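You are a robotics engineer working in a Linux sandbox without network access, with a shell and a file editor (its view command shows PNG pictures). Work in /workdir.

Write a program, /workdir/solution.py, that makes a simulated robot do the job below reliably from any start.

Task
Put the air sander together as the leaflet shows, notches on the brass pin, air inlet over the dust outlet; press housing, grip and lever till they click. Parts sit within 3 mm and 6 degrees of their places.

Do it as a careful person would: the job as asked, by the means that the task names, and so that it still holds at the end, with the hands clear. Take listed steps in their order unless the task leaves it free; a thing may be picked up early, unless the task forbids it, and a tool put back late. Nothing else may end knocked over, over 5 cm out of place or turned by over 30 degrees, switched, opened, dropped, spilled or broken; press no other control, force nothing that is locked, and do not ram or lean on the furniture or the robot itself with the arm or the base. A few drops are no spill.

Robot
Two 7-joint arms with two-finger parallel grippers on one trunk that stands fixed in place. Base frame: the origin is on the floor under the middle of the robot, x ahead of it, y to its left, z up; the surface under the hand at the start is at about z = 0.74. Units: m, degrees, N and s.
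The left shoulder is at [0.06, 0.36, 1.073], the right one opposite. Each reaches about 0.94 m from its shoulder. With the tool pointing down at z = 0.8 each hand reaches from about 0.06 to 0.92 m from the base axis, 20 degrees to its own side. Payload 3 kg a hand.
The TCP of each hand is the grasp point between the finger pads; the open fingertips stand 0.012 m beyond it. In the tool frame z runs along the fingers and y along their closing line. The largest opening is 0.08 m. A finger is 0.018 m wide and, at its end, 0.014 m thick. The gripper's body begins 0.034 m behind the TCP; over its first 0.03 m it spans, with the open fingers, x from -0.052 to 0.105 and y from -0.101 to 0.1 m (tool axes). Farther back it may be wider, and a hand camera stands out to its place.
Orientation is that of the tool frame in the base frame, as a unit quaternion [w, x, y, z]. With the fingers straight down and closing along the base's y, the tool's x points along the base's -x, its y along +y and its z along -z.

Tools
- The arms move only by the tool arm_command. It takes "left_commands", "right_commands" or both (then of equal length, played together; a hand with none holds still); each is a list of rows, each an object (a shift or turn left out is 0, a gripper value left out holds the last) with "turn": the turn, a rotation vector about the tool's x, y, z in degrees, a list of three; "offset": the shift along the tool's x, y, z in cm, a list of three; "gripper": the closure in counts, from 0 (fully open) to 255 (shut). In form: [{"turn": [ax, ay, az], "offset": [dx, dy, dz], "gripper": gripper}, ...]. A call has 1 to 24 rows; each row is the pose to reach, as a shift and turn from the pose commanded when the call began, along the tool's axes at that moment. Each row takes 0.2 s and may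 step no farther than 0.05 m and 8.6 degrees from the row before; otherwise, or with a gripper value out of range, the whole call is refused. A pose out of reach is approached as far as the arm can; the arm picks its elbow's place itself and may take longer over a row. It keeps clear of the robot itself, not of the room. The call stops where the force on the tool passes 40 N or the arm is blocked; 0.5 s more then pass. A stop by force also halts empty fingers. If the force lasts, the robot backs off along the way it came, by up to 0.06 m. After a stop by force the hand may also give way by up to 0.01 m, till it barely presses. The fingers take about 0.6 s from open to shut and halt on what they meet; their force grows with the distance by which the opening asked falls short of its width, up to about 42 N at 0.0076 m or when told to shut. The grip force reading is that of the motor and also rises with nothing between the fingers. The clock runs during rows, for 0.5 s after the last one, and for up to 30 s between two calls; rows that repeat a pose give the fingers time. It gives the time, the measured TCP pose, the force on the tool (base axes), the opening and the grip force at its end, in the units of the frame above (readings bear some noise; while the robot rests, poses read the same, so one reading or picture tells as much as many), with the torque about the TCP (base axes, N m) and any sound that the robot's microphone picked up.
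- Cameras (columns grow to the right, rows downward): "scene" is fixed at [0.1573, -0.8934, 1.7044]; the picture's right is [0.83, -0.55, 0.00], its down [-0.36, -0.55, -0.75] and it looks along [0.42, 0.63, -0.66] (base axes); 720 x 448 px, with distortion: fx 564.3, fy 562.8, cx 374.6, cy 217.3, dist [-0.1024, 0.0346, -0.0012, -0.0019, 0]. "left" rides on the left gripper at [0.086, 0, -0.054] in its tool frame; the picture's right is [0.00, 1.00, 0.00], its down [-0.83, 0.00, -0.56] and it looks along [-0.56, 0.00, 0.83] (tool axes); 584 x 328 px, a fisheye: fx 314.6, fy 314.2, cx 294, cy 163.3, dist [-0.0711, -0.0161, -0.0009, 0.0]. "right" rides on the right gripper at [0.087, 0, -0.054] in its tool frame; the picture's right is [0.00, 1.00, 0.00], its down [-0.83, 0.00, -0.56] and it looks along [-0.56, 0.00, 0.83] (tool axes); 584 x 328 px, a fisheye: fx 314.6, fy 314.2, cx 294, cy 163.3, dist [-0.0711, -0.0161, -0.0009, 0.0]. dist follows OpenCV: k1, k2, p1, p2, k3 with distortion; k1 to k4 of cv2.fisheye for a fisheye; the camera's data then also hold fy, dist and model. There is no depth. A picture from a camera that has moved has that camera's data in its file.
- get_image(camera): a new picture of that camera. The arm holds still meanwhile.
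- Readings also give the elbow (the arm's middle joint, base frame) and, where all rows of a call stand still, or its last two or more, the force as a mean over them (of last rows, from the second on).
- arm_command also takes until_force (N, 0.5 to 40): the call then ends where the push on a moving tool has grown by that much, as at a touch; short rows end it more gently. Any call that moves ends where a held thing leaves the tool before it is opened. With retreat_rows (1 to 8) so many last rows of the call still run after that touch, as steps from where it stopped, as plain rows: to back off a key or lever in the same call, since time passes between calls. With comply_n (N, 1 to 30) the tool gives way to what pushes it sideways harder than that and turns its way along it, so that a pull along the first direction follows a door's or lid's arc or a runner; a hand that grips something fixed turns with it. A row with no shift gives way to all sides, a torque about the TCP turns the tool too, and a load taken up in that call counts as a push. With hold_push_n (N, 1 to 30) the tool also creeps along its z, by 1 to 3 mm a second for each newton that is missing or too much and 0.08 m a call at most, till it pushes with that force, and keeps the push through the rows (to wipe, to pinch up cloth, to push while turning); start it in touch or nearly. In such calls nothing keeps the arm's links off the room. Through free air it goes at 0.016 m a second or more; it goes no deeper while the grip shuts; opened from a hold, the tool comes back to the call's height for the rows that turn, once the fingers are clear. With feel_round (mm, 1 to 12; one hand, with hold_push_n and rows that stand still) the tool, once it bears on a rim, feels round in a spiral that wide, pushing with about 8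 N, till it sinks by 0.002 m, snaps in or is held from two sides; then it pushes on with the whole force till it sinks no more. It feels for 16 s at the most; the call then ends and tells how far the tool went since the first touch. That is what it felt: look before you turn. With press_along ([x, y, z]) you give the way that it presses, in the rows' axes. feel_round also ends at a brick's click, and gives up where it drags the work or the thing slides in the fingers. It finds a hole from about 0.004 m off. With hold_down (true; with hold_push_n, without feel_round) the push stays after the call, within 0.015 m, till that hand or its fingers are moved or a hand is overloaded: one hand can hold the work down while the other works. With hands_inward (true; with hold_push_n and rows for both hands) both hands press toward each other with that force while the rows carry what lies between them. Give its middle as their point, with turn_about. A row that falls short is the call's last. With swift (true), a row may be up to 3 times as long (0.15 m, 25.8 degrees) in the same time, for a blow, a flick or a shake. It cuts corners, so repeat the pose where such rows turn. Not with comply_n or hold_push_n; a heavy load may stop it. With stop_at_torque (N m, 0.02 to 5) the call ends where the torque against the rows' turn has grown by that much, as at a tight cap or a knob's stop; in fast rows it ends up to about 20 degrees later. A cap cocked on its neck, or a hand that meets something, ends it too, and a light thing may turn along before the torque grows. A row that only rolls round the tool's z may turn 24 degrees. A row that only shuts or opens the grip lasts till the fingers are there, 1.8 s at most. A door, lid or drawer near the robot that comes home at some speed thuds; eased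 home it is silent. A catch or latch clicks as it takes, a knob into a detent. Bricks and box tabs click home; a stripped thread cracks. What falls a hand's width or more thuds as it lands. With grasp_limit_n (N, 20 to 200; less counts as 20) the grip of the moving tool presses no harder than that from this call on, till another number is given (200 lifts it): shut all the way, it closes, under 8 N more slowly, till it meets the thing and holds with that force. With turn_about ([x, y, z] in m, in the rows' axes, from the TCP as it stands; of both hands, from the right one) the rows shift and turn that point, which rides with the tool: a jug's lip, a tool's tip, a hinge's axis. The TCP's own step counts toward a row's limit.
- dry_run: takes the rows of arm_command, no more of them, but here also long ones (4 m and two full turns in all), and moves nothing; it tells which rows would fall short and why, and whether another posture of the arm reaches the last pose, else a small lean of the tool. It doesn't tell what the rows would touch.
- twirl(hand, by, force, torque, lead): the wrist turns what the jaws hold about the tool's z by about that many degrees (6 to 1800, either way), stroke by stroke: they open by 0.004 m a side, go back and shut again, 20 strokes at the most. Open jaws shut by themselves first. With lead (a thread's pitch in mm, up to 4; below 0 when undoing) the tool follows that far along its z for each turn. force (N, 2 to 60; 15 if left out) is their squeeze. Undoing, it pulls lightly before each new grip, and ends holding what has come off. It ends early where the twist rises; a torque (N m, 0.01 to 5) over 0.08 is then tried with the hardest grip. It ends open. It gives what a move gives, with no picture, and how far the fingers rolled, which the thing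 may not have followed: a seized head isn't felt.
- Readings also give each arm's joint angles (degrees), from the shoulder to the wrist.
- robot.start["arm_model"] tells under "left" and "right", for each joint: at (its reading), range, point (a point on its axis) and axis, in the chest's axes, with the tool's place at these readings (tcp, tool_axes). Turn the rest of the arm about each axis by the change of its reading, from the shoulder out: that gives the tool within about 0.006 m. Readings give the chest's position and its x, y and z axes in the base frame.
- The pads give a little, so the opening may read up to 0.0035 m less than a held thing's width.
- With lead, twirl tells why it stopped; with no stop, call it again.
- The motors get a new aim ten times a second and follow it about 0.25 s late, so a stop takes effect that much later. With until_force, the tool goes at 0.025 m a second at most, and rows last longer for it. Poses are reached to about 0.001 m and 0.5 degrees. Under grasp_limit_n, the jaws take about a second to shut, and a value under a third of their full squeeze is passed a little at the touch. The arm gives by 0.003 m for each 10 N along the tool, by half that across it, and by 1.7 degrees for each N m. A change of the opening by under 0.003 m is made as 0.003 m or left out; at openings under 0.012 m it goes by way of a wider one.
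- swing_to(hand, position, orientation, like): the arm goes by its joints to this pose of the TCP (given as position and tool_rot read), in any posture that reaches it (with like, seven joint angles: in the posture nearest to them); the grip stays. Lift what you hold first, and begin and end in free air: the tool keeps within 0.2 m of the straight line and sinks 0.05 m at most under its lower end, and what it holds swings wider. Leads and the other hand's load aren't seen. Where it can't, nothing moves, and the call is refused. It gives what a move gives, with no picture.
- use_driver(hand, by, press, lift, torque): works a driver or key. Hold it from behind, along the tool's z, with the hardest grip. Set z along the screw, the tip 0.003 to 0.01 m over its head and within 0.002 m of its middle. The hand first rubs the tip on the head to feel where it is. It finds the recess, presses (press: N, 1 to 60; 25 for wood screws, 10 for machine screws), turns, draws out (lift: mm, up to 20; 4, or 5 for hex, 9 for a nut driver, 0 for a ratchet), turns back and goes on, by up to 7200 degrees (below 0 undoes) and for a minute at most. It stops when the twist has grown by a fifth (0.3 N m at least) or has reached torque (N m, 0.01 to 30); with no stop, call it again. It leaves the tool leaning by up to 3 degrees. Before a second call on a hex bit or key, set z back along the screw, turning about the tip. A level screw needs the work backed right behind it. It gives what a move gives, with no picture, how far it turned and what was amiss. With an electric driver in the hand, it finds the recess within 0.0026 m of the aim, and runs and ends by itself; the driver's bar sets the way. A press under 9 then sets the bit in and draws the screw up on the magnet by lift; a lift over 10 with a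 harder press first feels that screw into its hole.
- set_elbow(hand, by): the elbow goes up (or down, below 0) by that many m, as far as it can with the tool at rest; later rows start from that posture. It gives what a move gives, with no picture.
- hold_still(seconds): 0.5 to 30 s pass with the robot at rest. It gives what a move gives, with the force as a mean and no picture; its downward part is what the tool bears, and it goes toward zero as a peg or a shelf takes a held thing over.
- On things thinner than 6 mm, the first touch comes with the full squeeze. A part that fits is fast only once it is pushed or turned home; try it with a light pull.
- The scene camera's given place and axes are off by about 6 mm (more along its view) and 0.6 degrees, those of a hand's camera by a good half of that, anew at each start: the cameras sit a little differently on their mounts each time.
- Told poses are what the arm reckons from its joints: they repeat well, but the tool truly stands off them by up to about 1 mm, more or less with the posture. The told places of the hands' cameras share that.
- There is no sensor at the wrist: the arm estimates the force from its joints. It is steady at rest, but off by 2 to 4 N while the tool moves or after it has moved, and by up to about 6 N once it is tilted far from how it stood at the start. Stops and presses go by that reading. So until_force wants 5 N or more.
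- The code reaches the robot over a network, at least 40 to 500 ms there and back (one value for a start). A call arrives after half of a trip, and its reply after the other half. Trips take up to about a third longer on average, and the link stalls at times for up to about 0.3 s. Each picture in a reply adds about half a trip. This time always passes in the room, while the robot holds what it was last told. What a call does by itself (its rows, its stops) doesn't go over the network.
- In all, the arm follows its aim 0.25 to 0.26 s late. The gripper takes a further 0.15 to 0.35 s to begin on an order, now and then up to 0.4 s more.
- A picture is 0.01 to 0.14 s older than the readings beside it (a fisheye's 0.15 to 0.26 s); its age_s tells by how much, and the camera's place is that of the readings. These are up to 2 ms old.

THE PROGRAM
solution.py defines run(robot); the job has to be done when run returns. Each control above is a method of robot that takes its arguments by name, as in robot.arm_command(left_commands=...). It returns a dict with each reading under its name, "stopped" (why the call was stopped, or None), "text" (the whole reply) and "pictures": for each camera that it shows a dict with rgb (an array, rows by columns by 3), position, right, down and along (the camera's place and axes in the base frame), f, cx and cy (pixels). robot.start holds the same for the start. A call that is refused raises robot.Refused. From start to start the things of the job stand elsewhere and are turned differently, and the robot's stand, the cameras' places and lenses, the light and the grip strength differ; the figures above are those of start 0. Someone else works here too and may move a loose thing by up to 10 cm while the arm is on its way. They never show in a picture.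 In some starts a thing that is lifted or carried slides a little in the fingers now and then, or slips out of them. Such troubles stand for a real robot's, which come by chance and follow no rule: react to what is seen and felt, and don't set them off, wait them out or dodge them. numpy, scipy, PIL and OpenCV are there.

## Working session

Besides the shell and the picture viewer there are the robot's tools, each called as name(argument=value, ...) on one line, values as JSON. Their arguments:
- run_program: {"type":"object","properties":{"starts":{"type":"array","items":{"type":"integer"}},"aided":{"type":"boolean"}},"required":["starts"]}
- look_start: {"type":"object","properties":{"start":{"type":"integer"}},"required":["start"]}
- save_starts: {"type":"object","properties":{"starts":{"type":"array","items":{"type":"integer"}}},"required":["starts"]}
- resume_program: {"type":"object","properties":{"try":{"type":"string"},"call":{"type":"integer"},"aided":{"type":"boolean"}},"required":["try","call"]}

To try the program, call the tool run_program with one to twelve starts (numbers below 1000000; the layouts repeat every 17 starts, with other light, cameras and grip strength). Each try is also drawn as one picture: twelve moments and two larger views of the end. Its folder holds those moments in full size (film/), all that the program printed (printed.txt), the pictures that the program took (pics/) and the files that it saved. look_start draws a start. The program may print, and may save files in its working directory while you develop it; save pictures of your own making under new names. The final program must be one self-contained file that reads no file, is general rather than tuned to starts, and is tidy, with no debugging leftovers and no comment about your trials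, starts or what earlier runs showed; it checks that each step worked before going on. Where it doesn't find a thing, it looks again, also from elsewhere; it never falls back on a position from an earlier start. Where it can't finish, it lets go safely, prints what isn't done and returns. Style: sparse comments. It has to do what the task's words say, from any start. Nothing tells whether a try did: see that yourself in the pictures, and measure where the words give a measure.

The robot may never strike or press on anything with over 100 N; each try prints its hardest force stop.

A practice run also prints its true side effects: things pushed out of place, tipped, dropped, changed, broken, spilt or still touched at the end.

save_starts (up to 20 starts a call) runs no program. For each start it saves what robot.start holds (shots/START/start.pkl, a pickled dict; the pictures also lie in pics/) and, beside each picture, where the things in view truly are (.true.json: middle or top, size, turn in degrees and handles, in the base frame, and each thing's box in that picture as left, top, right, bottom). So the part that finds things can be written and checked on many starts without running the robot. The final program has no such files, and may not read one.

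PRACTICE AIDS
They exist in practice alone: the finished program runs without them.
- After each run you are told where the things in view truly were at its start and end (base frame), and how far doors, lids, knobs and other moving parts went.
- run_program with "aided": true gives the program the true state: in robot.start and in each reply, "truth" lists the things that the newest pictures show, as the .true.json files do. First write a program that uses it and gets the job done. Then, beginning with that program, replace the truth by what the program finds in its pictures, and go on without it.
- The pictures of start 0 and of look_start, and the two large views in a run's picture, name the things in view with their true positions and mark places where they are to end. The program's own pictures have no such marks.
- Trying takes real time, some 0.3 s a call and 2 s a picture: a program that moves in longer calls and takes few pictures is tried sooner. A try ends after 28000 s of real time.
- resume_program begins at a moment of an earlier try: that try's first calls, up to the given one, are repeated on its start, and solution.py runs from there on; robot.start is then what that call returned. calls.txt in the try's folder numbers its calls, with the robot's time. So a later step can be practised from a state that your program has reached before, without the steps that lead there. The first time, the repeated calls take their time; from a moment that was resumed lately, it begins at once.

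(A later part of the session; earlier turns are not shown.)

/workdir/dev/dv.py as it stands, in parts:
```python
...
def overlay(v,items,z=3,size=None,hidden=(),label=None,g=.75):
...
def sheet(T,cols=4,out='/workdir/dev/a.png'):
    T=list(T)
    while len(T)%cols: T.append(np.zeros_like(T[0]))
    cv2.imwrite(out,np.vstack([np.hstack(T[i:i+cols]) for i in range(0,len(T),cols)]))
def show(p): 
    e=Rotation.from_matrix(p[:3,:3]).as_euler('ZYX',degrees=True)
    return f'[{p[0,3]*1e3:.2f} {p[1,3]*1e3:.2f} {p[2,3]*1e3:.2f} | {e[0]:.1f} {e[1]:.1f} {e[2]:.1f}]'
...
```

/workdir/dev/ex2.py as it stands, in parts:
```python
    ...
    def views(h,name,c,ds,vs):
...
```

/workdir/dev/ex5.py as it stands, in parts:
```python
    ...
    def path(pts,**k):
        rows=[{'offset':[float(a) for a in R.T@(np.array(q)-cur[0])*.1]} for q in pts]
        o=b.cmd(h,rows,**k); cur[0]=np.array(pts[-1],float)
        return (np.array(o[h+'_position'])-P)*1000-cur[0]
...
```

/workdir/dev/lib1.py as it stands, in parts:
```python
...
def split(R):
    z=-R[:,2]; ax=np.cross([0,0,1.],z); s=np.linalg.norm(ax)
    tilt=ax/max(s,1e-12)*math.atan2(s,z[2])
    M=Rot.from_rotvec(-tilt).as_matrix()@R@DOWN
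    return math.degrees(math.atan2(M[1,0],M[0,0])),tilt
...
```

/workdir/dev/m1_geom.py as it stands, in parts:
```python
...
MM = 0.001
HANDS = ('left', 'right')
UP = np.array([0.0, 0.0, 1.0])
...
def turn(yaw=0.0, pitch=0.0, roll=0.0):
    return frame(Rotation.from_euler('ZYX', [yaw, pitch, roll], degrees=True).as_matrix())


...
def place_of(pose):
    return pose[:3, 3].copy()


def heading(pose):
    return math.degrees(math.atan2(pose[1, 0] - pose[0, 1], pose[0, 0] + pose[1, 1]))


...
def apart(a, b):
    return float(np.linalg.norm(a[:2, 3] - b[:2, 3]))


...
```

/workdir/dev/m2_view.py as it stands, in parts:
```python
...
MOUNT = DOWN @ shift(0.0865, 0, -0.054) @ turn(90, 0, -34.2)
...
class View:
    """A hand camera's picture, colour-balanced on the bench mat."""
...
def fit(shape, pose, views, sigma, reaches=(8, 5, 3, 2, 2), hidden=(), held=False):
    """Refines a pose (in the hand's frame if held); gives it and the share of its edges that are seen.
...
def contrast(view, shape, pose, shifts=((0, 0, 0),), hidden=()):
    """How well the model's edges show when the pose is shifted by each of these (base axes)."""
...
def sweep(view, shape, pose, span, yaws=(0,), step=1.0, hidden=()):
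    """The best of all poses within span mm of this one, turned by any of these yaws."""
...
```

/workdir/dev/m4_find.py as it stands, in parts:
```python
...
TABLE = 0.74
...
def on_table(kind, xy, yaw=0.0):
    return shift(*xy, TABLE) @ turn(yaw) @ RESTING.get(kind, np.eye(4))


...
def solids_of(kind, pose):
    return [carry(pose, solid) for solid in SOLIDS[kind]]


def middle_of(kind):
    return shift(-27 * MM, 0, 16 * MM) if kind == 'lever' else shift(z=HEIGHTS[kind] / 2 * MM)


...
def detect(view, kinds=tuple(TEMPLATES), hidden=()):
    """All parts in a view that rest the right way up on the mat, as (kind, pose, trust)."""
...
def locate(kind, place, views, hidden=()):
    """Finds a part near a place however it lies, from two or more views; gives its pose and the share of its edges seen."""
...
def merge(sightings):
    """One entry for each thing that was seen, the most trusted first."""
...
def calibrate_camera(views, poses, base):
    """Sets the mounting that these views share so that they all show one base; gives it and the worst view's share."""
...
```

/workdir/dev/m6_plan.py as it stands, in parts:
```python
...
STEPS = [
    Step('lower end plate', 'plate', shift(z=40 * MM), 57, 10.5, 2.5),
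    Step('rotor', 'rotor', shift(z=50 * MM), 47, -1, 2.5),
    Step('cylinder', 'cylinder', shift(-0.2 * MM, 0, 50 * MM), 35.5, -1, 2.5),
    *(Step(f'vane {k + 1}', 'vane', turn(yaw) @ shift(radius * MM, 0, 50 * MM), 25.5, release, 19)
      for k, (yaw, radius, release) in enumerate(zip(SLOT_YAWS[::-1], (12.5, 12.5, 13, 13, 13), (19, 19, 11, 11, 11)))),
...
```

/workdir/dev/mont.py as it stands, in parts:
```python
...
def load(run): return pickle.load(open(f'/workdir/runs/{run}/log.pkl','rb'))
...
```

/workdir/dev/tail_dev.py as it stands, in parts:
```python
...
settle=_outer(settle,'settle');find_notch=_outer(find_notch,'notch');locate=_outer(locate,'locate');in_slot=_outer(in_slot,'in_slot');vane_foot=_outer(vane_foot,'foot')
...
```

run_program(starts=[129,131,127,122], aided=true)

```text
start 129: the program ran to its end; ended at 1140 s after 674 calls; force stops 0; side effects: none; picture: runs/036_start129/film.png
truly, at the start (base frame, m): sander base middle [0.474, 0.074, 0.788], turned -162.0 degrees; end plate middle [0.522, 0.234, 0.745], turned 128.0 degrees; end plate middle [0.634, 0.303, 0.745], turned 8.0 degrees; motor cylinder middle [0.72, 0.318, 0.753], turned -93.0 degrees; slotted rotor middle [0.395, 0.372, 0.753], turned 9.0 degrees; rotor vane middle [0.679, -0.029, 0.759], turned -85.0 degrees; rotor vane middle [0.683, -0.068, 0.759], turned -85.0 degrees; rotor vane middle [0.687, -0.108, 0.759], turned -85.0 degrees; rotor vane middle [0.69, -0.148, 0.759], turned -85.0 degrees; rotor vane middle [0.694, -0.188, 0.759], turned -85.0 degrees; ball bearing middle [0.675, 0.401, 0.744], turned -149.0 degrees; sander housing middle [0.682, 0.099, 0.774], turned -100.0 degrees; palm grip middle [0.55, 0.425, 0.749],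 turned 107.0 degrees; throttle lever middle [0.669, -0.279, 0.746], turned 80.0 degrees; lever rest middle [0.6, -0.235, 0.747], turned -90.0 degrees; vane stand middle [0.687, -0.108, 0.747], turned -85.0 degrees
truly, at the end (base frame, m): sander base middle [0.475, 0.074, 0.788], turned -162.0 degrees; sander housing middle [0.459, 0.069, 0.814], turned -162.0 degrees; palm grip middle [0.486, 0.078, 0.842], turned 35.0 degrees; throttle lever middle [0.465, 0.071, 0.852], turned -162.0 degrees
the plate is not where it was
the cylinder has slipped out of the fingers
the vane has slipped out of the fingers
the sander is assembled
calls 674 clock 1139.6

start 131: the program ran to its end; ended at 947 s after 544 calls; force stops 0; side effects: none; picture: runs/036_start131/film.png
truly, at the start (base frame, m): sander base middle [0.607, -0.075, 0.788], turned 178.0 degrees; end plate middle [0.496, 0.106, 0.745], turned -156.0 degrees; end plate middle [0.744, 0.016, 0.745], turned 126.0 degrees; motor cylinder middle [0.71, 0.143, 0.753], turned 126.0 degrees; slotted rotor middle [0.789, 0.249, 0.753], turned -116.0 degrees; rotor vane middle [0.762, -0.063, 0.759], turned -92.0 degrees; rotor vane middle [0.761, -0.103, 0.759], turned -92.0 degrees; rotor vane middle [0.759, -0.143, 0.759], turned -92.0 degrees; rotor vane middle [0.757, -0.183, 0.759], turned -92.0 degrees; rotor vane middle [0.756, -0.223, 0.759], turned -92.0 degrees; ball bearing middle [0.58, 0.056, 0.744], turned 143.0 degrees; sander housing middle [0.657, -0.222, 0.774], turned -1.0 degrees; palm grip middle [0.48, 0.279, 0.749], turned 131.0 degrees; throttle lever middle [0.441, -0.257, 0.746], turned 8.0 degrees; lever rest middle [0.7, -0.335, 0.747], turned -90.0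 degrees
truly, at the end (base frame, m): sander base middle [0.609, -0.073, 0.788], turned 177.0 degrees; sander housing middle [0.592, -0.072, 0.814], turned 176.0 degrees; palm grip middle [0.621, -0.074, 0.842], turned 127.0 degrees; throttle lever middle [0.599, -0.072, 0.852], turned 177.0 degrees
the plate is not where it was
the sander is assembled
calls 544 clock 947.1

start 127: the program ran to its end; ended at 965 s after 539 calls; force stops 0; side effects: none; picture: runs/036_start127/film.png
truly, at the start (base frame, m): sander base middle [0.63, 0.027, 0.788], turned -73.0 degrees; end plate middle [0.37, 0.348, 0.745], turned 38.0 degrees; end plate middle [0.441, 0.155, 0.745], turned -171.0 degrees; motor cylinder middle [0.496, 0.071, 0.753], turned 149.0 degrees; slotted rotor middle [0.581, -0.178, 0.753], turned -72.0 degrees; rotor vane middle [0.682, -0.108, 0.759], turned -90.0 degrees; rotor vane middle [0.682, -0.148, 0.759], turned -90.0 degrees; rotor vane middle [0.682, -0.188, 0.759], turned -90.0 degrees; rotor vane middle [0.683, -0.228, 0.759], turned -90.0 degrees; rotor vane middle [0.683, -0.268, 0.759], turned -90.0 degrees; ball bearing middle [0.584, 0.423, 0.744], turned 67.0 degrees; sander housing middle [0.412, 0.022, 0.774], turned 88.0 degrees; palm grip middle [0.571, 0.303, 0.749], turned -135.0 degrees; throttle lever middle [0.727, -0.386, 0.746], turned 20.0 degrees; vane stand middle [0.682, -0.188, 0.747], turned -90.0 degrees; lever rest middle [0.6, -0.285, 0.747], turned -90.0 degrees
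truly, at the end (base frame, m): sander base middle [0.631, 0.027, 0.788], turned -73.0 degrees; sander housing middle [0.636, 0.011, 0.814], turned -73.0 degrees; palm grip middle [0.628, 0.038, 0.842], turned -162.0 degrees; throttle lever middle [0.634, 0.017, 0.852], turned -73.0 degrees; lever rest middle [0.6, -0.285, 0.747], turned -90.0 degrees
the sander is assembled
calls 539 clock 965.0

start 122: the program ran to its end; ended at 930 s after 548 calls; force stops 0; side effects: none; picture: runs/036_start122/film.png
truly, at the start (base frame, m): sander base middle [0.507, 0.096, 0.788], turned -49.0 degrees; end plate middle [0.799, 0.306, 0.745], turned -41.0 degrees; end plate middle [0.565, 0.25, 0.745], turned -25.0 degrees; motor cylinder middle [0.646, 0.044, 0.753], turned 97.0 degrees; slotted rotor middle [0.485, 0.319, 0.753], turned 104.0 degrees; rotor vane middle [0.751, -0.129, 0.759], turned -89.0 degrees; rotor vane middle [0.751, -0.169, 0.759], turned -89.0 degrees; rotor vane middle [0.751, -0.209, 0.759], turned -89.0 degrees; rotor vane middle [0.752, -0.249, 0.759], turned -89.0 degrees; rotor vane middle [0.752, -0.289, 0.759], turned -89.0 degrees; ball bearing middle [0.639, 0.131, 0.744], turned 48.0 degrees; sander housing middle [0.7, -0.04, 0.774], turned -4.0 degrees; palm grip middle [0.741, 0.212, 0.749], turned -156.0 degrees; throttle lever middle [0.614, -0.204, 0.746], turned 101.0 degrees; lever rest middle [0.65, -0.285, 0.747], turned -90.0 degrees; vane stand middle [0.751, -0.209, 0.747], turned -89.0 degrees
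truly, at the end (base frame, m): sander base middle [0.506, 0.096, 0.788], turned -50.0 degrees; sander housing middle [0.517, 0.083, 0.814], turned -50.0 degrees; palm grip middle [0.499, 0.105, 0.842], turned -160.0 degrees; throttle lever middle [0.513, 0.089, 0.852], turned -51.0 degrees
the fingers missed the rotor
the sander is assembled
calls 548 clock 930.0
```

View /workdir/dev/a.png

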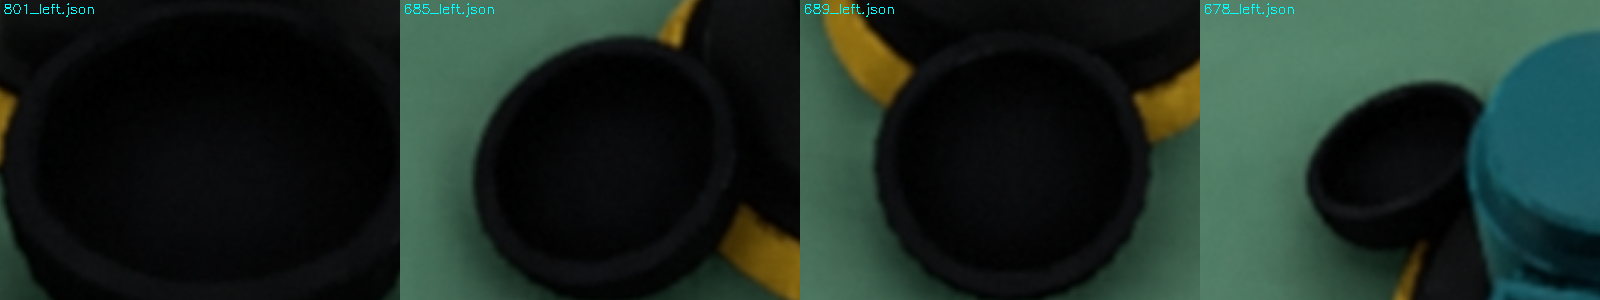

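```bash
cd /workdir/dev; cat m2_view.py; cat exr.py; cat ../runs/035_start129/pics/675_left.json; grep -n "get_image" ../runs/035_start129/calls.txt | tail -70 | awk '{printf "%s ", $1}'
```

```text
# ---------------------------------------------------------------- pictures

MOUNT = DOWN @ shift(0.0865, 0, -0.054) @ turn(90, 0, -34.2)
MAT = np.array([98.0, 142.0, 114.0])


def finger_solids(opening):
    """Convex pieces of both fingers in the hand's frame."""
    solids = []
    for side in (-1, 1):
        inner = opening / 2 / MM
        tip = block((-9, 9), side * (inner + np.array([0, 16])), (8, -12))
        root = block((-11, 11), side * (inner + np.array([14, 36])), (34,))
        solids += [tip, np.vstack([tip[0::2], root])]
    return solids


def colour_classes(image):
    soft = cv2.GaussianBlur(image, (0, 0), 0.7) + 8
    red, blue = np.log(soft[..., 0] / soft[..., 1]), np.log(soft[..., 2] / soft[..., 1])
    light = soft.mean(2) - 8
    classes = {
        'mat': (np.abs(red + 0.37) < 0.16) & (np.abs(blue + 0.23) < 0.13) & (light > 52),
        'yellow': (blue < -0.6) & (np.abs(red - 0.2) < 0.35) & (light > 42),
        'black': (light < 45) & (red > -0.2) & (blue > -0.15),
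        'shade': (light < 48) & (red < -0.2) & (blue < -0.03),
        'grey': (np.abs(red) < 0.18) & (np.abs(blue) < 0.14) & (light > 45),
        'rim': (np.abs(red) < 0.26) & (np.abs(blue) < 0.16) & (light > 28),
        'cream': (np.abs(red - 0.04) < 0.17) & (blue < -0.04) & (blue > -0.35) & (light > 130),
        'white': (np.abs(red) < 0.2) & (np.abs(blue) < 0.18) & (light > 115),
        'wood': (np.abs(red - 0.25) < 0.17) & (np.abs(blue + 0.38) < 0.2) & (light > 50),
        'red': (red > 0.45) & (light > 25),
        'teal': (red < -0.66) & (np.abs(blue - 0.04) < 0.2),
        'blue': (red < -0.2) & (blue > 0.28),
    }
    return dict(classes, ground=classes['mat'] | classes['blue'], dull=classes['shade'] | classes['rim'],
                plain=~classes['white'] & ~classes['wood'])


class View:
    """A hand camera's picture, colour-balanced on the bench mat."""

    def __init__(self, picture, tcp, opening, mounting):
        self.lens = picture
        self.mounting = mounting
        self.opening = opening
        axes = np.stack([picture['right'], picture['down'], picture['along']], 1)
        self.hand = frame(Rotation.from_matrix(axes).as_matrix() @ MOUNT[:3, :3].T, tcp)
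        image = np.asarray(picture['rgb'], np.float32)
        r, g, b = cv2.blur(image, (5, 5))[::4, ::4].reshape(-1, 3).T
        mat = (g > 1.2 * r) & (g < 2.1 * r) & (g > 1.02 * b) & (g > 45)
        if mat.sum() > 200:
            image = image * (MAT / [np.median(c[mat]) for c in (r, g, b)]).astype(np.float32)
        self.image = image
        self.colours = colour_classes(image)
        self.clear = self.unhidden([carry(self.hand, s) for s in finger_solids(opening)])

    @property
    def camera(self):
        return self.hand @ MOUNT @ nudge(self.mounting)

    def pixels(self, rays):
        lens = self.lens
        radius = np.hypot(rays[..., 0], rays[..., 1]) + 1e-12
        angle = np.minimum(np.arctan2(radius, rays[..., 2]), 1.35)
        bent = angle * np.polyval([*lens['dist'][3::-1], 1.0], angle ** 2) / radius
        return np.stack([lens['f'] * bent * rays[..., 0] + lens['cx'],
                         lens['fy'] * bent * rays[..., 1] + lens['cy']], -1)

    def project(self, points):
        return self.pixels(carry(inverse(self.camera), points))

    def unhidden(self, solids, within=None):
        """Mask of the pixels that none of these convex solids covers."""
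        height, width = self.image.shape[:2]
        if within is None:
            rows, columns = np.mgrid[:height, :width]
            lit = np.hypot(columns - self.lens['cx'], rows - self.lens['cy']) < 0.92 * self.lens['f']
            within = np.pad(lit[3:-3, 3:-3], 3)
        covered = np.zeros((height, width), np.uint8)
        for solid in solids:
            hull = cv2.convexHull(np.round(self.project(solid)).astype(np.int32))
            cv2.fillConvexPoly(covered, hull, 1)
        return within & (cv2.dilate(covered, np.ones((5, 5), np.uint8)) == 0)

    def share(self, colour, points, hidden=()):
        """The share of these points that show a colour; not a number where most of them are out of sight."""
        pixels = self.project(points)
        seen = in_mask(self.unhidden(hidden, self.clear), pixels)
        return in_mask(self.colours[colour], pixels)[seen].mean() if seen.mean() > 0.6 else math.nan


def sample(image, pixels, how=cv2.INTER_LINEAR):
    grid = pixels.reshape(-1, pixels.shape[-2], 2).astype(np.float32)
    values = cv2.remap(image, grid[..., 0], grid[..., 1], how)
    return values.reshape(pixels.shape[:-1] + image.shape[2:])


def in_mask(mask, pixels):
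    return sample(mask.astype(np.uint8), pixels, cv2.INTER_NEAREST) > 0


# ---------------------------------------------------------------- model edges
# An edge sample is a row: point, tangent, outward direction, and a cue. The cue weighs
# red, green and blue so that it drops from the inside of the edge to the outside;
# its last entry is 1 where only the hue counts.

GREY = (1.0, -2.0, 1.0, 1)
RED = (0.5, -0.3, -0.2, 1)
YELLOW = (0.5, 0.0, -0.5, 1)
TEAL = (-0.7, -0.2, 0.9, 1)
BLUE = (-0.2, -0.8, 1.0, 1)
BRIGHT = (0.3, 0.4, 0.3, 0)
DARK = (-0.3, -0.4, -0.3, 0)
CREAM = (0.6, 0.2, 0.0, 0)
NOT_YELLOW = (-0.6, -0.4, 0.0, 0)
STEEL = (1.2, -0.9, 0.8, 0)
PALE = (0.0, 0.5, 0.4, 0)


def cue_value(colours, cues):
    level = 100 / (colours.mean(-1) + 25)
    return (colours * cues[..., :3]).sum(-1) * np.where(cues[..., 3] > 0, level, 1)


def edge_rows(points, tangents, outward, cue):
    return np.hstack([points, *(np.broadcast_to(a, (len(points), np.shape(a)[-1])) for a in (tangents, outward, cue))])


def circle_edge(radius, z, cue, x=0.0, inward=False, count=72):
    outward = ring(1 / MM, 0, count)
    return edge_rows(ring(radius, z, count, x), np.cross(UP, outward), -outward if inward else outward, cue)


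def line_edge(start, end, outward, cue, count):
    start, end = np.array(start) * MM, np.array(end) * MM
    points = start + (np.arange(count)[:, None] + 0.5) / count * (end - start)
    return edge_rows(points, unit(end - start), np.array(outward, float), cue)


def moved(pose, edges):
    rotation = pose[:3, :3].T
    return np.hstack([carry(pose, edges[:, :3]), edges[:, 3:6] @ rotation, edges[:, 6:9] @ rotation, edges[:, 9:]])


def placed(shape, pose):
    """A shape that lies in this pose within the frame."""
    return lambda eye: moved(pose, shape(carry(inverse(pose), eye)))


def outline(solids, eye, cue, spacing=1.5):
    """The silhouette of a union of convex solids, seen from the eye."""
    ahead = unit(np.vstack(solids).mean(0) - eye)
    across = unit(np.cross(ahead, [0.3, 0.5, 0.1]))
    axes = np.stack([across, np.cross(ahead, across)], 1)

    def flat(points):
        return (points - eye) @ axes / ((points - eye) @ ahead)[:, None]

    hulls = []
    for solid in solids:
        corners = solid[cv2.convexHull((flat(solid) * 1000).astype(np.float32), returnPoints=False)[:, 0]]
        side = unit(np.roll(flat(corners), -1, 0) - flat(corners))
        hulls.append((corners, flat(corners), np.stack([side[:, 1], -side[:, 0]], 1)))
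    rows = []
    for index, (corners, _, normals) in enumerate(hulls):
        sides = np.roll(corners, -1, 0) - corners
        counts = np.maximum(1, np.round(np.linalg.norm(sides, axis=1) / (spacing * MM))).astype(int)
        which = np.repeat(np.arange(len(corners)), counts)
        along = np.concatenate([(np.arange(n) + 0.5) / n for n in counts])
        points = corners[which] + along[:, None] * sides[which]
        keep = np.ones(len(points), bool)
        for other, (_, flat_corners, other_normals) in enumerate(hulls):
            if other != index:
                beyond = flat(points) + 0.008 * normals[which]
                keep &= ((beyond[:, None] - flat_corners) * other_normals).sum(2).max(1) > 0
        rows.append(edge_rows(points, unit(sides[which]), normals[which] @ axes.T, cue)[keep])
    return np.vstack(rows)


# ---------------------------------------------------------------- fitting a model to pictures

def lay_over(view, shape, pose, clear):
    """The model's visible edge samples with their pixels and pixel normals."""
    to_camera = inverse(view.camera) @ pose
    edges = shape(place_of(inverse(to_camera)))
    seen = moved(to_camera, edges)
    pixels = view.pixels(seen[:, :3])
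    tangents = unit(view.pixels(seen[:, :3] + 1e-4 * seen[:, 3:6]) - pixels)
    normals = np.stack([tangents[:, 1], -tangents[:, 0]], 1)
    normals *= np.sign(((view.pixels(seen[:, :3] + 1e-4 * seen[:, 6:9]) - pixels) * normals).sum(1))[:, None]
    keep = in_mask(clear, pixels) if len(pixels) else np.zeros(0, bool)
    return edges[keep], pixels[keep], normals[keep]


def trace(view, edges, pixels, normals, reach):
    """Finds each sample's edge along its normal; gives the found pixels and their weights."""
    steps = np.arange(-reach - 4, reach + 4.1, 0.5)
    line = pixels[:, None] + steps[:, None] * normals[:, None]
    tangents = normals[:, None, ::-1] * [1, -1]
    colours = sum(sample(view.image, line + k * tangents, cv2.INTER_CUBIC) for k in (-1.2, 0, 1.2)) / 3
    colours = np.maximum(colours, 0)

    def drop(values):
        return -2 * ndimage.gaussian_filter1d(values, 1.7, axis=1, order=1)

    rows = np.arange(len(pixels))
    cued = drop(cue_value(colours, edges[:, None, 9:]))
    best = 8 + (cued * (1 - 0.4 * (steps / reach) ** 2))[:, 8:-8].argmax(1)
    weights = np.clip((cued[rows, best] - 1.5) / 6, 0, 1)
    # The edge itself lies where the two sides' colours mix fastest.
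    smooth = ndimage.uniform_filter1d(colours, 3, axis=1)
    mixing = drop((colours * unit(smooth[rows, best - 5] - smooth[rows, best + 5])[:, None]).sum(2))
    for _ in range(3):
        here = mixing[rows, best]
        best = best + (mixing[rows, best + 1] > here) - (mixing[rows, best - 1] > here)
    before, peak, after = (mixing[rows, best + k] for k in (-1, 0, 1))
    offset = steps[best] + 0.25 * np.clip((before - after) / np.minimum(before - 2 * peak + after, -1e-6), -2, 2)
    return pixels + offset[:, None] * normals, weights


def solve(misses, start, sigma, weights, scale, rounds=4):
    """Robust Gauss-Newton on pixel misses, with a Gaussian pull of each parameter toward zero."""
    x = np.array(start, float)
    free = np.flatnonzero(sigma)
    pull = 1.0 / np.asarray(sigma, float)[free] ** 2
    for _ in range(rounds):
        miss = misses(x)
        slopes = np.stack([(misses(x + 1e-5 * np.eye(len(x))[k]) - miss) / 1e-5 for k in free], 1)
        weight = 0.25 * weights / (1 + (miss / scale) ** 2)
        normal = slopes.T @ (slopes * weight[:, None]) + np.diag(pull)
        x[free] -= np.linalg.solve(normal, slopes.T @ (weight * miss) + pull * x[free])
    return x


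def fit(shape, pose, views, sigma, reaches=(8, 5, 3, 2, 2), hidden=(), held=False):
    """Refines a pose (in the hand's frame if held); gives it and the share of its edges that are seen.

    sigma: how far it may be off along (mm) and about (degrees) its own axes; 0 fixes a value.
    """
    sigma = np.concatenate([np.array(sigma[:3]) * MM, np.radians(sigma[3:])])
    masks = [view.unhidden(hidden, view.clear) if len(hidden) else view.clear for view in views]
    anchors = [view.hand if held else np.eye(4) for view in views]
    x = np.zeros(6)
    for reach in reaches:
        marks = []
        for view, mask, anchor in zip(views, masks, anchors):
            edges, pixels, normals = lay_over(view, shape, anchor @ pose @ nudge(x), mask)
            if len(edges):
                marks.append((view, inverse(view.camera) @ anchor @ pose, edges[:, :3], normals,
                              *trace(view, edges, pixels, normals, reach)))
        if sum(len(mark[2]) for mark in marks) < 12:
            return pose, 0.0

        def misses(x):
            return np.concatenate([((view.pixels(carry(to_camera @ nudge(x), points)) - found) * normals).sum(1)
                                   for view, to_camera, points, normals, found, _ in marks])

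        weights = np.concatenate([mark[5] for mark in marks])
        x = solve(misses, x, sigma, weights, max(0.5, reach / 4))
    return pose @ nudge(x), float(np.mean((weights > 0.25) & (np.abs(misses(x)) < 1.2)))


def learn_edges(view, shape, held):
    """A held part's edges in the hand's frame, each set to where it shows in this view."""
    pose = view.hand @ held
    edges, pixels, normals = lay_over(view, shape, pose, view.clear)
    found, weights = trace(view, edges, pixels, normals, 2)
    off = ((found - pixels) * normals).sum(1)
    rate = ((view.project(carry(pose, edges[:, :3] + MM * edges[:, 6:9])) - pixels) * normals).sum(1)
    edges[:, :3] += (off / np.maximum(rate, 0.3) * MM)[:, None] * edges[:, 6:9]
    return moved(held, edges[(weights > 0.4) & (np.abs(off) < 2) & (rate > 0.3)])


def contrast(view, shape, pose, shifts=((0, 0, 0),), hidden=()):
    """How well the model's edges show when the pose is shifted by each of these (base axes)."""
    mask = view.unhidden(hidden, view.clear) if len(hidden) else view.clear
    edges, _, normals = lay_over(view, shape, pose, mask)
    if len(edges) < 3:
        return np.zeros(len(shifts))
    pixels = view.project(carry(pose, edges[:, :3]) + np.asarray(shifts, float)[:, None])
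    inside, outside = (cue_value(sample(view.image, pixels + k * normals), edges[:, 9:]) for k in (-1.5, 1.5))
    return np.tanh((inside - outside) / 25).mean(1)


def sweep(view, shape, pose, span, yaws=(0,), step=1.0, hidden=()):
    """The best of all poses within span mm of this one, turned by any of these yaws."""
    steps = np.arange(-span, span + step / 2, step) * MM
    shifts = np.array([[x, y, 0] for x in steps for y in steps])
    turned = [frame((turn(yaw) @ pose)[:3, :3], place_of(pose)) for yaw in yaws]
    scores = np.array([contrast(view, shape, candidate, shifts, hidden) for candidate in turned])
    which, where = np.unravel_index(scores.argmax(), scores.shape)
    return shift(*shifts[where]) @ turned[which]

def restore(robot):
    L=pickle.load(open(f'/workdir/runs/{RUN}/log.pkl','rb'));P=[l for l in L if l['kind']=='pic']
    robot.n=CALL;job=Job(robot);last=[l for l in P if l['n']<=CALL][-1]
    for arm in job.arms:
        l=[l for l in P if l['cam']==arm.side and l['dz']][-1];arm.mounting[:]=l['mounting'];arm.set_height_error(l['dz'])
        robot.log.append(dict(l,n=0,tag='old'))
    job.base,job.stack,job.stand=last['base'],list(last['stack']),last['stand']
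    S=[l for l in P if l['tag']=='prepare/survey'];robot.log+=S
    A={a.side:a for a in job.arms}
    V=[View(l['pic'],np.array(l['state'][l['cam']+'_position']),l['state'][l['cam']+'_opening'],A[l['cam']].mounting) for l in S]
    first=[l for l in P if l['n']>S[-1]['n'] and l['loose']][0];robot.log.append(first)
    job.loose=[Thing(k,p) for k,p in first['loose']];job.map_bench(V);job.surveys=1
    job.loose=[Thing(k,p) for k,p in last['loose']]
    return job

def finish(job,upto=99):
    try:
        for step in STEPS[len(job.stack):upto]: job.persist(partial(job.advance, step), 20)
    except Trouble as trouble: print(trouble)
    print('stack',len(job.stack))

def run(robot):
    job=restore(robot);act(job)
{"position": [0.4846, 0.189, 0.9947], "right": [1.0, 0.0025, -0.0023], "down": [0.0034, -0.8264, 0.5631], "along": [-0.0004, -0.5632, -0.8264], "f": 314.6, "cx": 294.0, "cy": 163.3, "fy": 314.2, "dist": [-0.0711, -0.0161, -0.0009, 0.0], "model": "fisheye", "age_s": 0.176}551:551 555:555 566:566 571:571 577:577 584:584 595:595 599:599 607:607 616:616 619:619 622:622 626:626 629:629 633:633 637:637 642:642 646:646 650:650 655:655 659:659 663:663 668:668 672:672 676:676 681:681 685:685 689:689 694:694 698:698 702:702 707:707 711:711 715:715 720:720 724:724 728:728 733:733 737:737 741:741 746:746 750:750 754:754 759:759 763:763 767:767 772:772 776:776 780:780 785:785 789:789 793:793 798:798 802:802 806:806 811:811 815:815 819:819 824:824 828:828 832:832 837:837 841:841 845:845 850:850 854:854 858:858 863:863 867:867 871:871 
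```

```bash
cd /workdir/dev; cat > rv.py <<'E'
# views from a run without a log
from dv import *
import glob
def pics_of(run):
    F=sorted((int(os.path.basename(f).split('_')[0]),f) for f in glob.glob(f'/workdir/runs/{run}/pics/*.json') if 'scene' not in f and 'true' not in f)
    F=[(n,f) for n,f in F if n>0]
    calls=[int(l.split()[0]) for l in open(f'/workdir/runs/{run}/calls.txt') if 'get_image' in l]
    assert len(calls)==len(F),(len(calls),len(F))
    return {c:f for c,(n,f) in zip(calls,F)}
def view_of(f,mounting,opening=80,dz=0):
    j=json.load(open(f));j['rgb']=cv2.imread(f[:-4]+'png')[...,::-1]
    axes=np.stack([j['right'],j['down'],j['along']],1);R=Rotation.from_matrix(axes).as_matrix()@MOUNT[:3,:3].T
    v=View(j,np.array(j['position'])-R@MOUNT[:3,3]-dz*UP,opening*MM,mounting);v.side='left' if 'left' in f else 'right';return v
def calib(run):
    P=pics_of(run);C=sorted(P);out={}
    S=[view_of(P[c],np.zeros(6)) for c in C[:6]]
    base=[s for s in merge([s for v in S for s in detect(v,('base',))])][0][1];k=6
    for side in HANDS:
        m=np.zeros(6);views=[];poses=[]
        while side in P[C[k]] and len(views)<8:
            v=view_of(P[C[k]],m);g=sweep(v,bare_base_edges,base,12,step=2);f,s=fit(bare_base_edges,g,[v],(5,5,5,1,1,0))
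            if s<.5 or apart(v.hand,base)>.06: break
            views.append(v);poses.append(f);k+=1
        yaws=range(0,360,3);yaw=yaws[np.argmax([sum(contrast(v,pointer_edges,p@turn(y))[0] for v,p in zip(views,poses)) for y in yaws])]
        b,s=calibrate_camera(views,[p@turn(yaw) for p in poses],base@turn(yaw));out[side]=(m,b[2,3]-TABLE);base=on_table('base',b[:2,3],heading(b))
    return P,out,base
E
cat > w1.py <<'E'
from rv import *
P,cal,base=calib('035_start129');print(cal,show(base));pickle.dump((P,cal,base),open('cal129.pkl','wb'))
m,dz=cal['left'];sander=solids_of('base',base)+[s for st in STEPS[:11] for s in solids_of(st.kind,base@st.seat)]
T=[]
for a,b,c in ((629,633,637),(642,646,650),(655,659,663),(668,672,676),(681,685,689),(694,698,702)):
    V=[view_of(P[a],m,80,dz),view_of(P[b],m,80,dz)];v=view_of(P[c],m,76,dz)
    pose,share=locate('grip',np.array([.496,.154,.756]),V,sander[:2])
    p1,s1=settle('grip',pose,v,3,rough=True);p2,s2=settle('grip',pose,v,3,rough=True,hidden=sander[:2])
    print(c,show(pose@middle_of('grip')),round(share,2),'|',round(s1,2),round(apart(p1,pose)/MM,1),'| hidden',round(s2,2),round(apart(p2,pose)/MM,1),show(v.hand))
    if len(T)<12: T+=[overlay(x,[(partial(silhouette,'grip'),pose)],None,(400,300),hidden=sander[:2],g=.5) for x in (*V,v)]
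sheet(T,3)
E
python3 w1.py
```

```text
{'left': (array([ 0.  ,  0.  ,  0.01, -0.01,  0.  , -0.  ]), np.float64(0.00012033052786553089)), 'right': (array([ 0.,  0.,  0., -0.,  0.,  0.]), np.float64(-0.0005339946507927351))} [484.33 78.39 740.00 | -162.8 0.0 0.0]
637 [495.88 154.45 753.11 | 1.0 0.0 180.0] 0.8 | 0.29 2.8 | hidden 0.52 2.6 [501.51 177.80 807.49 | -103.9 -23.9 -0.4]
650 [495.72 154.33 752.88 | 58.5 0.0 180.0] 0.81 | 0.31 2.6 | hidden 0.56 2.0 [499.28 177.54 807.66 | -98.8 -23.9 -0.0]
663 [495.63 154.26 752.76 | -119.4 0.0 -180.0] 0.79 | 0.29 3.0 | hidden 0.47 2.1 [498.62 177.84 803.79 | -96.3 -24.0 -0.1]
676 [495.76 154.32 752.52 | -19.7 0.0 180.0] 0.77 | 0.31 2.7 | hidden 0.51 1.9 [500.84 177.25 803.72 | -102.7 -23.9 -0.1]
689 [495.61 154.37 752.91 | 150.1 0.0 180.0] 0.8 | 0.3 2.9 | hidden 0.43 2.3 [499.79 177.66 803.73 | -99.5 -24.2 -0.0]
702 [495.86 154.55 752.56 | 169.6 0.0 180.0] 0.83 | 0.31 2.7 | hidden 0.51 2.6 [499.46 178.04 803.30 | -99.7 -24.1 -0.0]
```

View /workdir/dev/a.png

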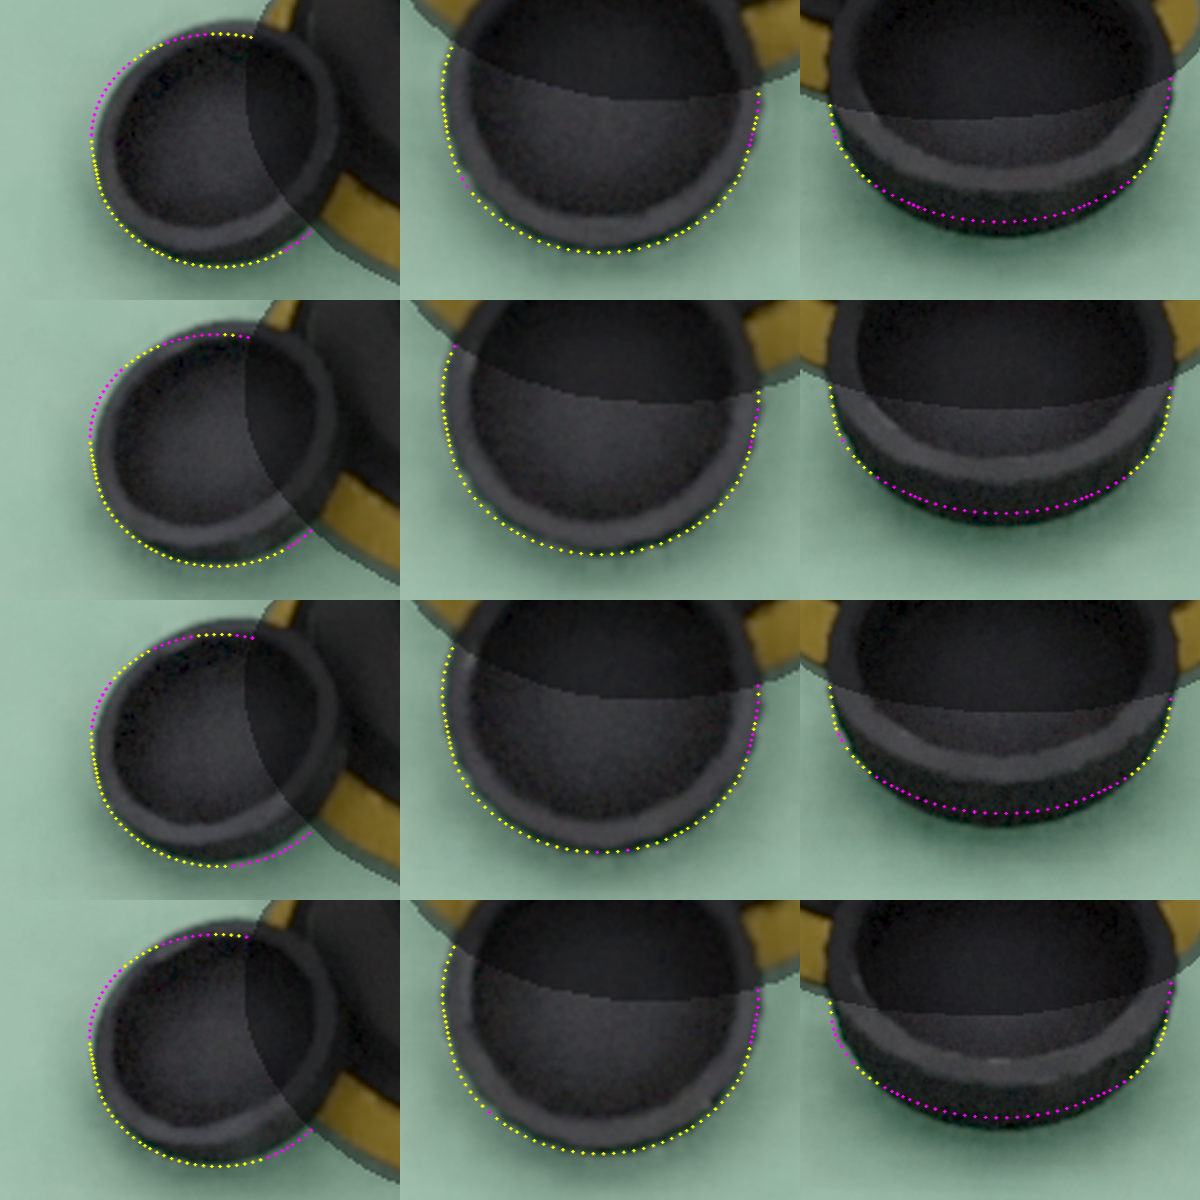

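```bash
cd /workdir/runs; for r in 024 025 026 027 028 032 034 035 036; do echo $r $(ls -d ${r}_* | wc -l) $(cat ${r}_*/printed.txt | grep -c "does not go on") $(grep -l "does not go on" ${r}_*/printed.txt | wc -l); done; grep -H "does not go on" 0{25,26,27,28,32,34,35,36}_*/printed.txt; head -c 600 035_start122/calls.txt; echo; ls 035_start122/pics | grep png | head -40 | tr '\n' ' '; cat 035_start122/printed.txt
```

```text
024 12 1 1
025 1 0 0
026 12 2 2
027 12 2 2
028 12 1 1
032 12 2 2
034 12 0 0
035 12 4 3
036 4 0 0
026_start66/printed.txt:the lower end plate does not go on
026_start68/printed.txt:the vane 4 does not go on
027_start78/printed.txt:the cylinder does not go on
027_start84/printed.txt:the lower end plate does not go on
028_start97/printed.txt:the palm grip does not go on
032_start109/printed.txt:the cylinder does not go on
032_start99/printed.txt:the cylinder does not go on
035_start122/printed.txt:the lower end plate does not go on
035_start127/printed.txt:the cylinder does not go on
035_start131/printed.txt:the cylinder does not go on
035_start131/printed.txt:the cylinder does not go on
1 1.9 s swing_to
2 3.2 s swing_to
3 4.5 s swing_to
4 5.8 s swing_to
5 6.8 s arm_command
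6 6.9 s get_image
7 8.4 s swing_to
8 9.9 s swing_to
9 10.9 s arm_command
10 11.0 s get_image
11 12.5 s swing_to
12 14.0 s swing_to
13 16.1 s swing_to
14 17.5 s swing_to
15 18.5 s arm_command
16 18.6 s get_image
17 20.1 s swing_to
18 21.4 s swing_to
19 22.4 s arm_command
20 22.5 s get_image
21 24.0 s swing_to
22 25.5 s swing_to
23 26.5 s arm_command
24 26.6 s get_image
25 28.0 s swing_to
26 29.3 s swing_to
27 30.3 s arm_command
28 30.4 s get_image
29 42.3 s swing_to
30 43.7 s swing_to
31 44.7 s arm_command
3
000_left.png 000_right.png 000_scene.png 007_right.png 012_right.png 019_left.png 024_left.png 029_left.png 033_left.png 038_left.png 042_left.png 045_left.png 049_left.png 052_left.png 056_left.png 060_left.png 073_right.png 077_right.png 080_right.png 084_right.png 087_right.png 092_right.png 096_right.png 102_right.png 115_left.png 126_left.png 133_left.png 141_left.png 167_left.png 171_left.png 175_left.png 181_left.png 186_left.png 191_left.png 199_left.png 209_left.png 214_left.png 219_left.png 224_left.png 232_left.png the lower end plate does not go on
the sander is assembled
```

```bash
cd /workdir/dev; cat > seq.py <<'E'
# seq.py RUN from to [zoom] : the hand pictures between two calls
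from rv import *
run=sys.argv[1];a,b=int(sys.argv[2]),int(sys.argv[3]);P=pics_of(run);T=[]
for c in sorted(P):
    if a<=c<=b:
        im=cv2.imread(P[c][:-4]+'png')[::-1,::-1][8:308,92:492];im=(255*(im/255)**.75).astype(np.uint8).copy()
        v=view_of(P[c],np.zeros(6));cv2.putText(im,f'{c} {v.side} {np.round(place_of(v.hand)*1e3).astype(int)} {heading(v.hand):.0f}',(3,13),0,.45,(255,255,0),1);T.append(im)
sheet(T[:16],4)
E
python3 seq.py 035_start122 80 175
```

```text
(no output)
```

View /workdir/dev/a.png

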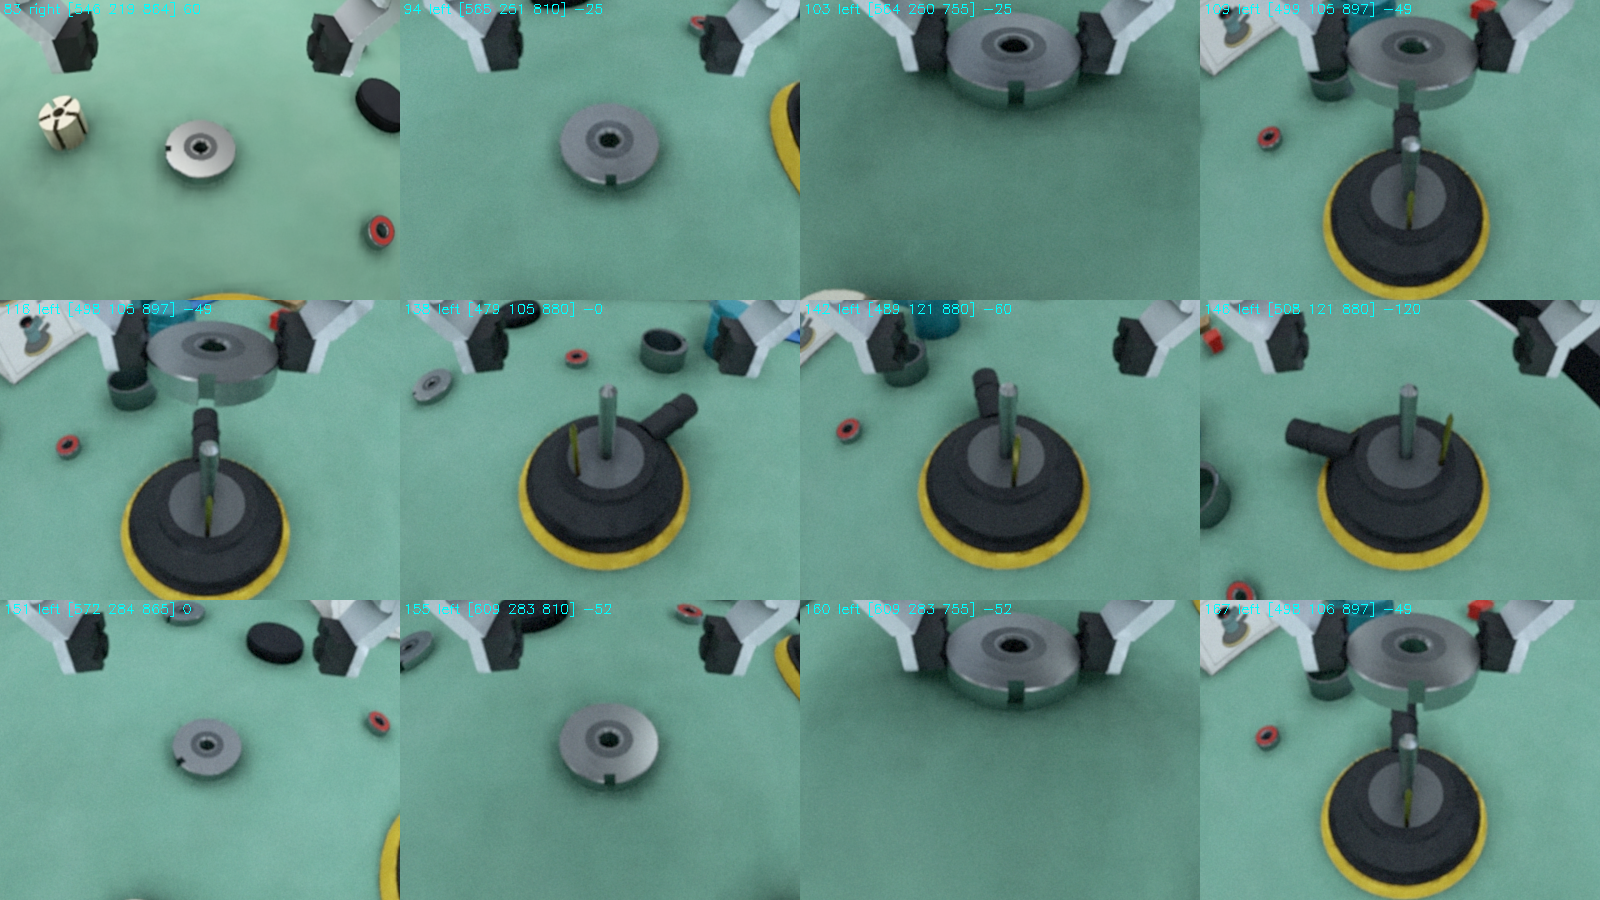

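```bash
cd /workdir/dev; grep get_image ../runs/035_start131/calls.txt | awk '{printf "%s ", $1}' | cut -c1-400; python3 seq.py 035_start131 168 275
```

```text
6 10 16 20 24 28 33 36 39 42 45 48 60 63 66 69 72 76 79 84 88 93 100 107 117 121 126 134 141 146 150 155 159 163 168 175 183 202 206 210 215 219 224 231 252 256 260 265 269 276 283 294 298 310 320 326 330 334 338 348 355 359 363 374 380 384 389 393 404 408 412 416 419 422 426 430 434 438 442 452 456 460 478 482 486 513 517 527 531 535 540 544 548 559 562 565 569 573 577 581 585 612 625 630 634 645
```

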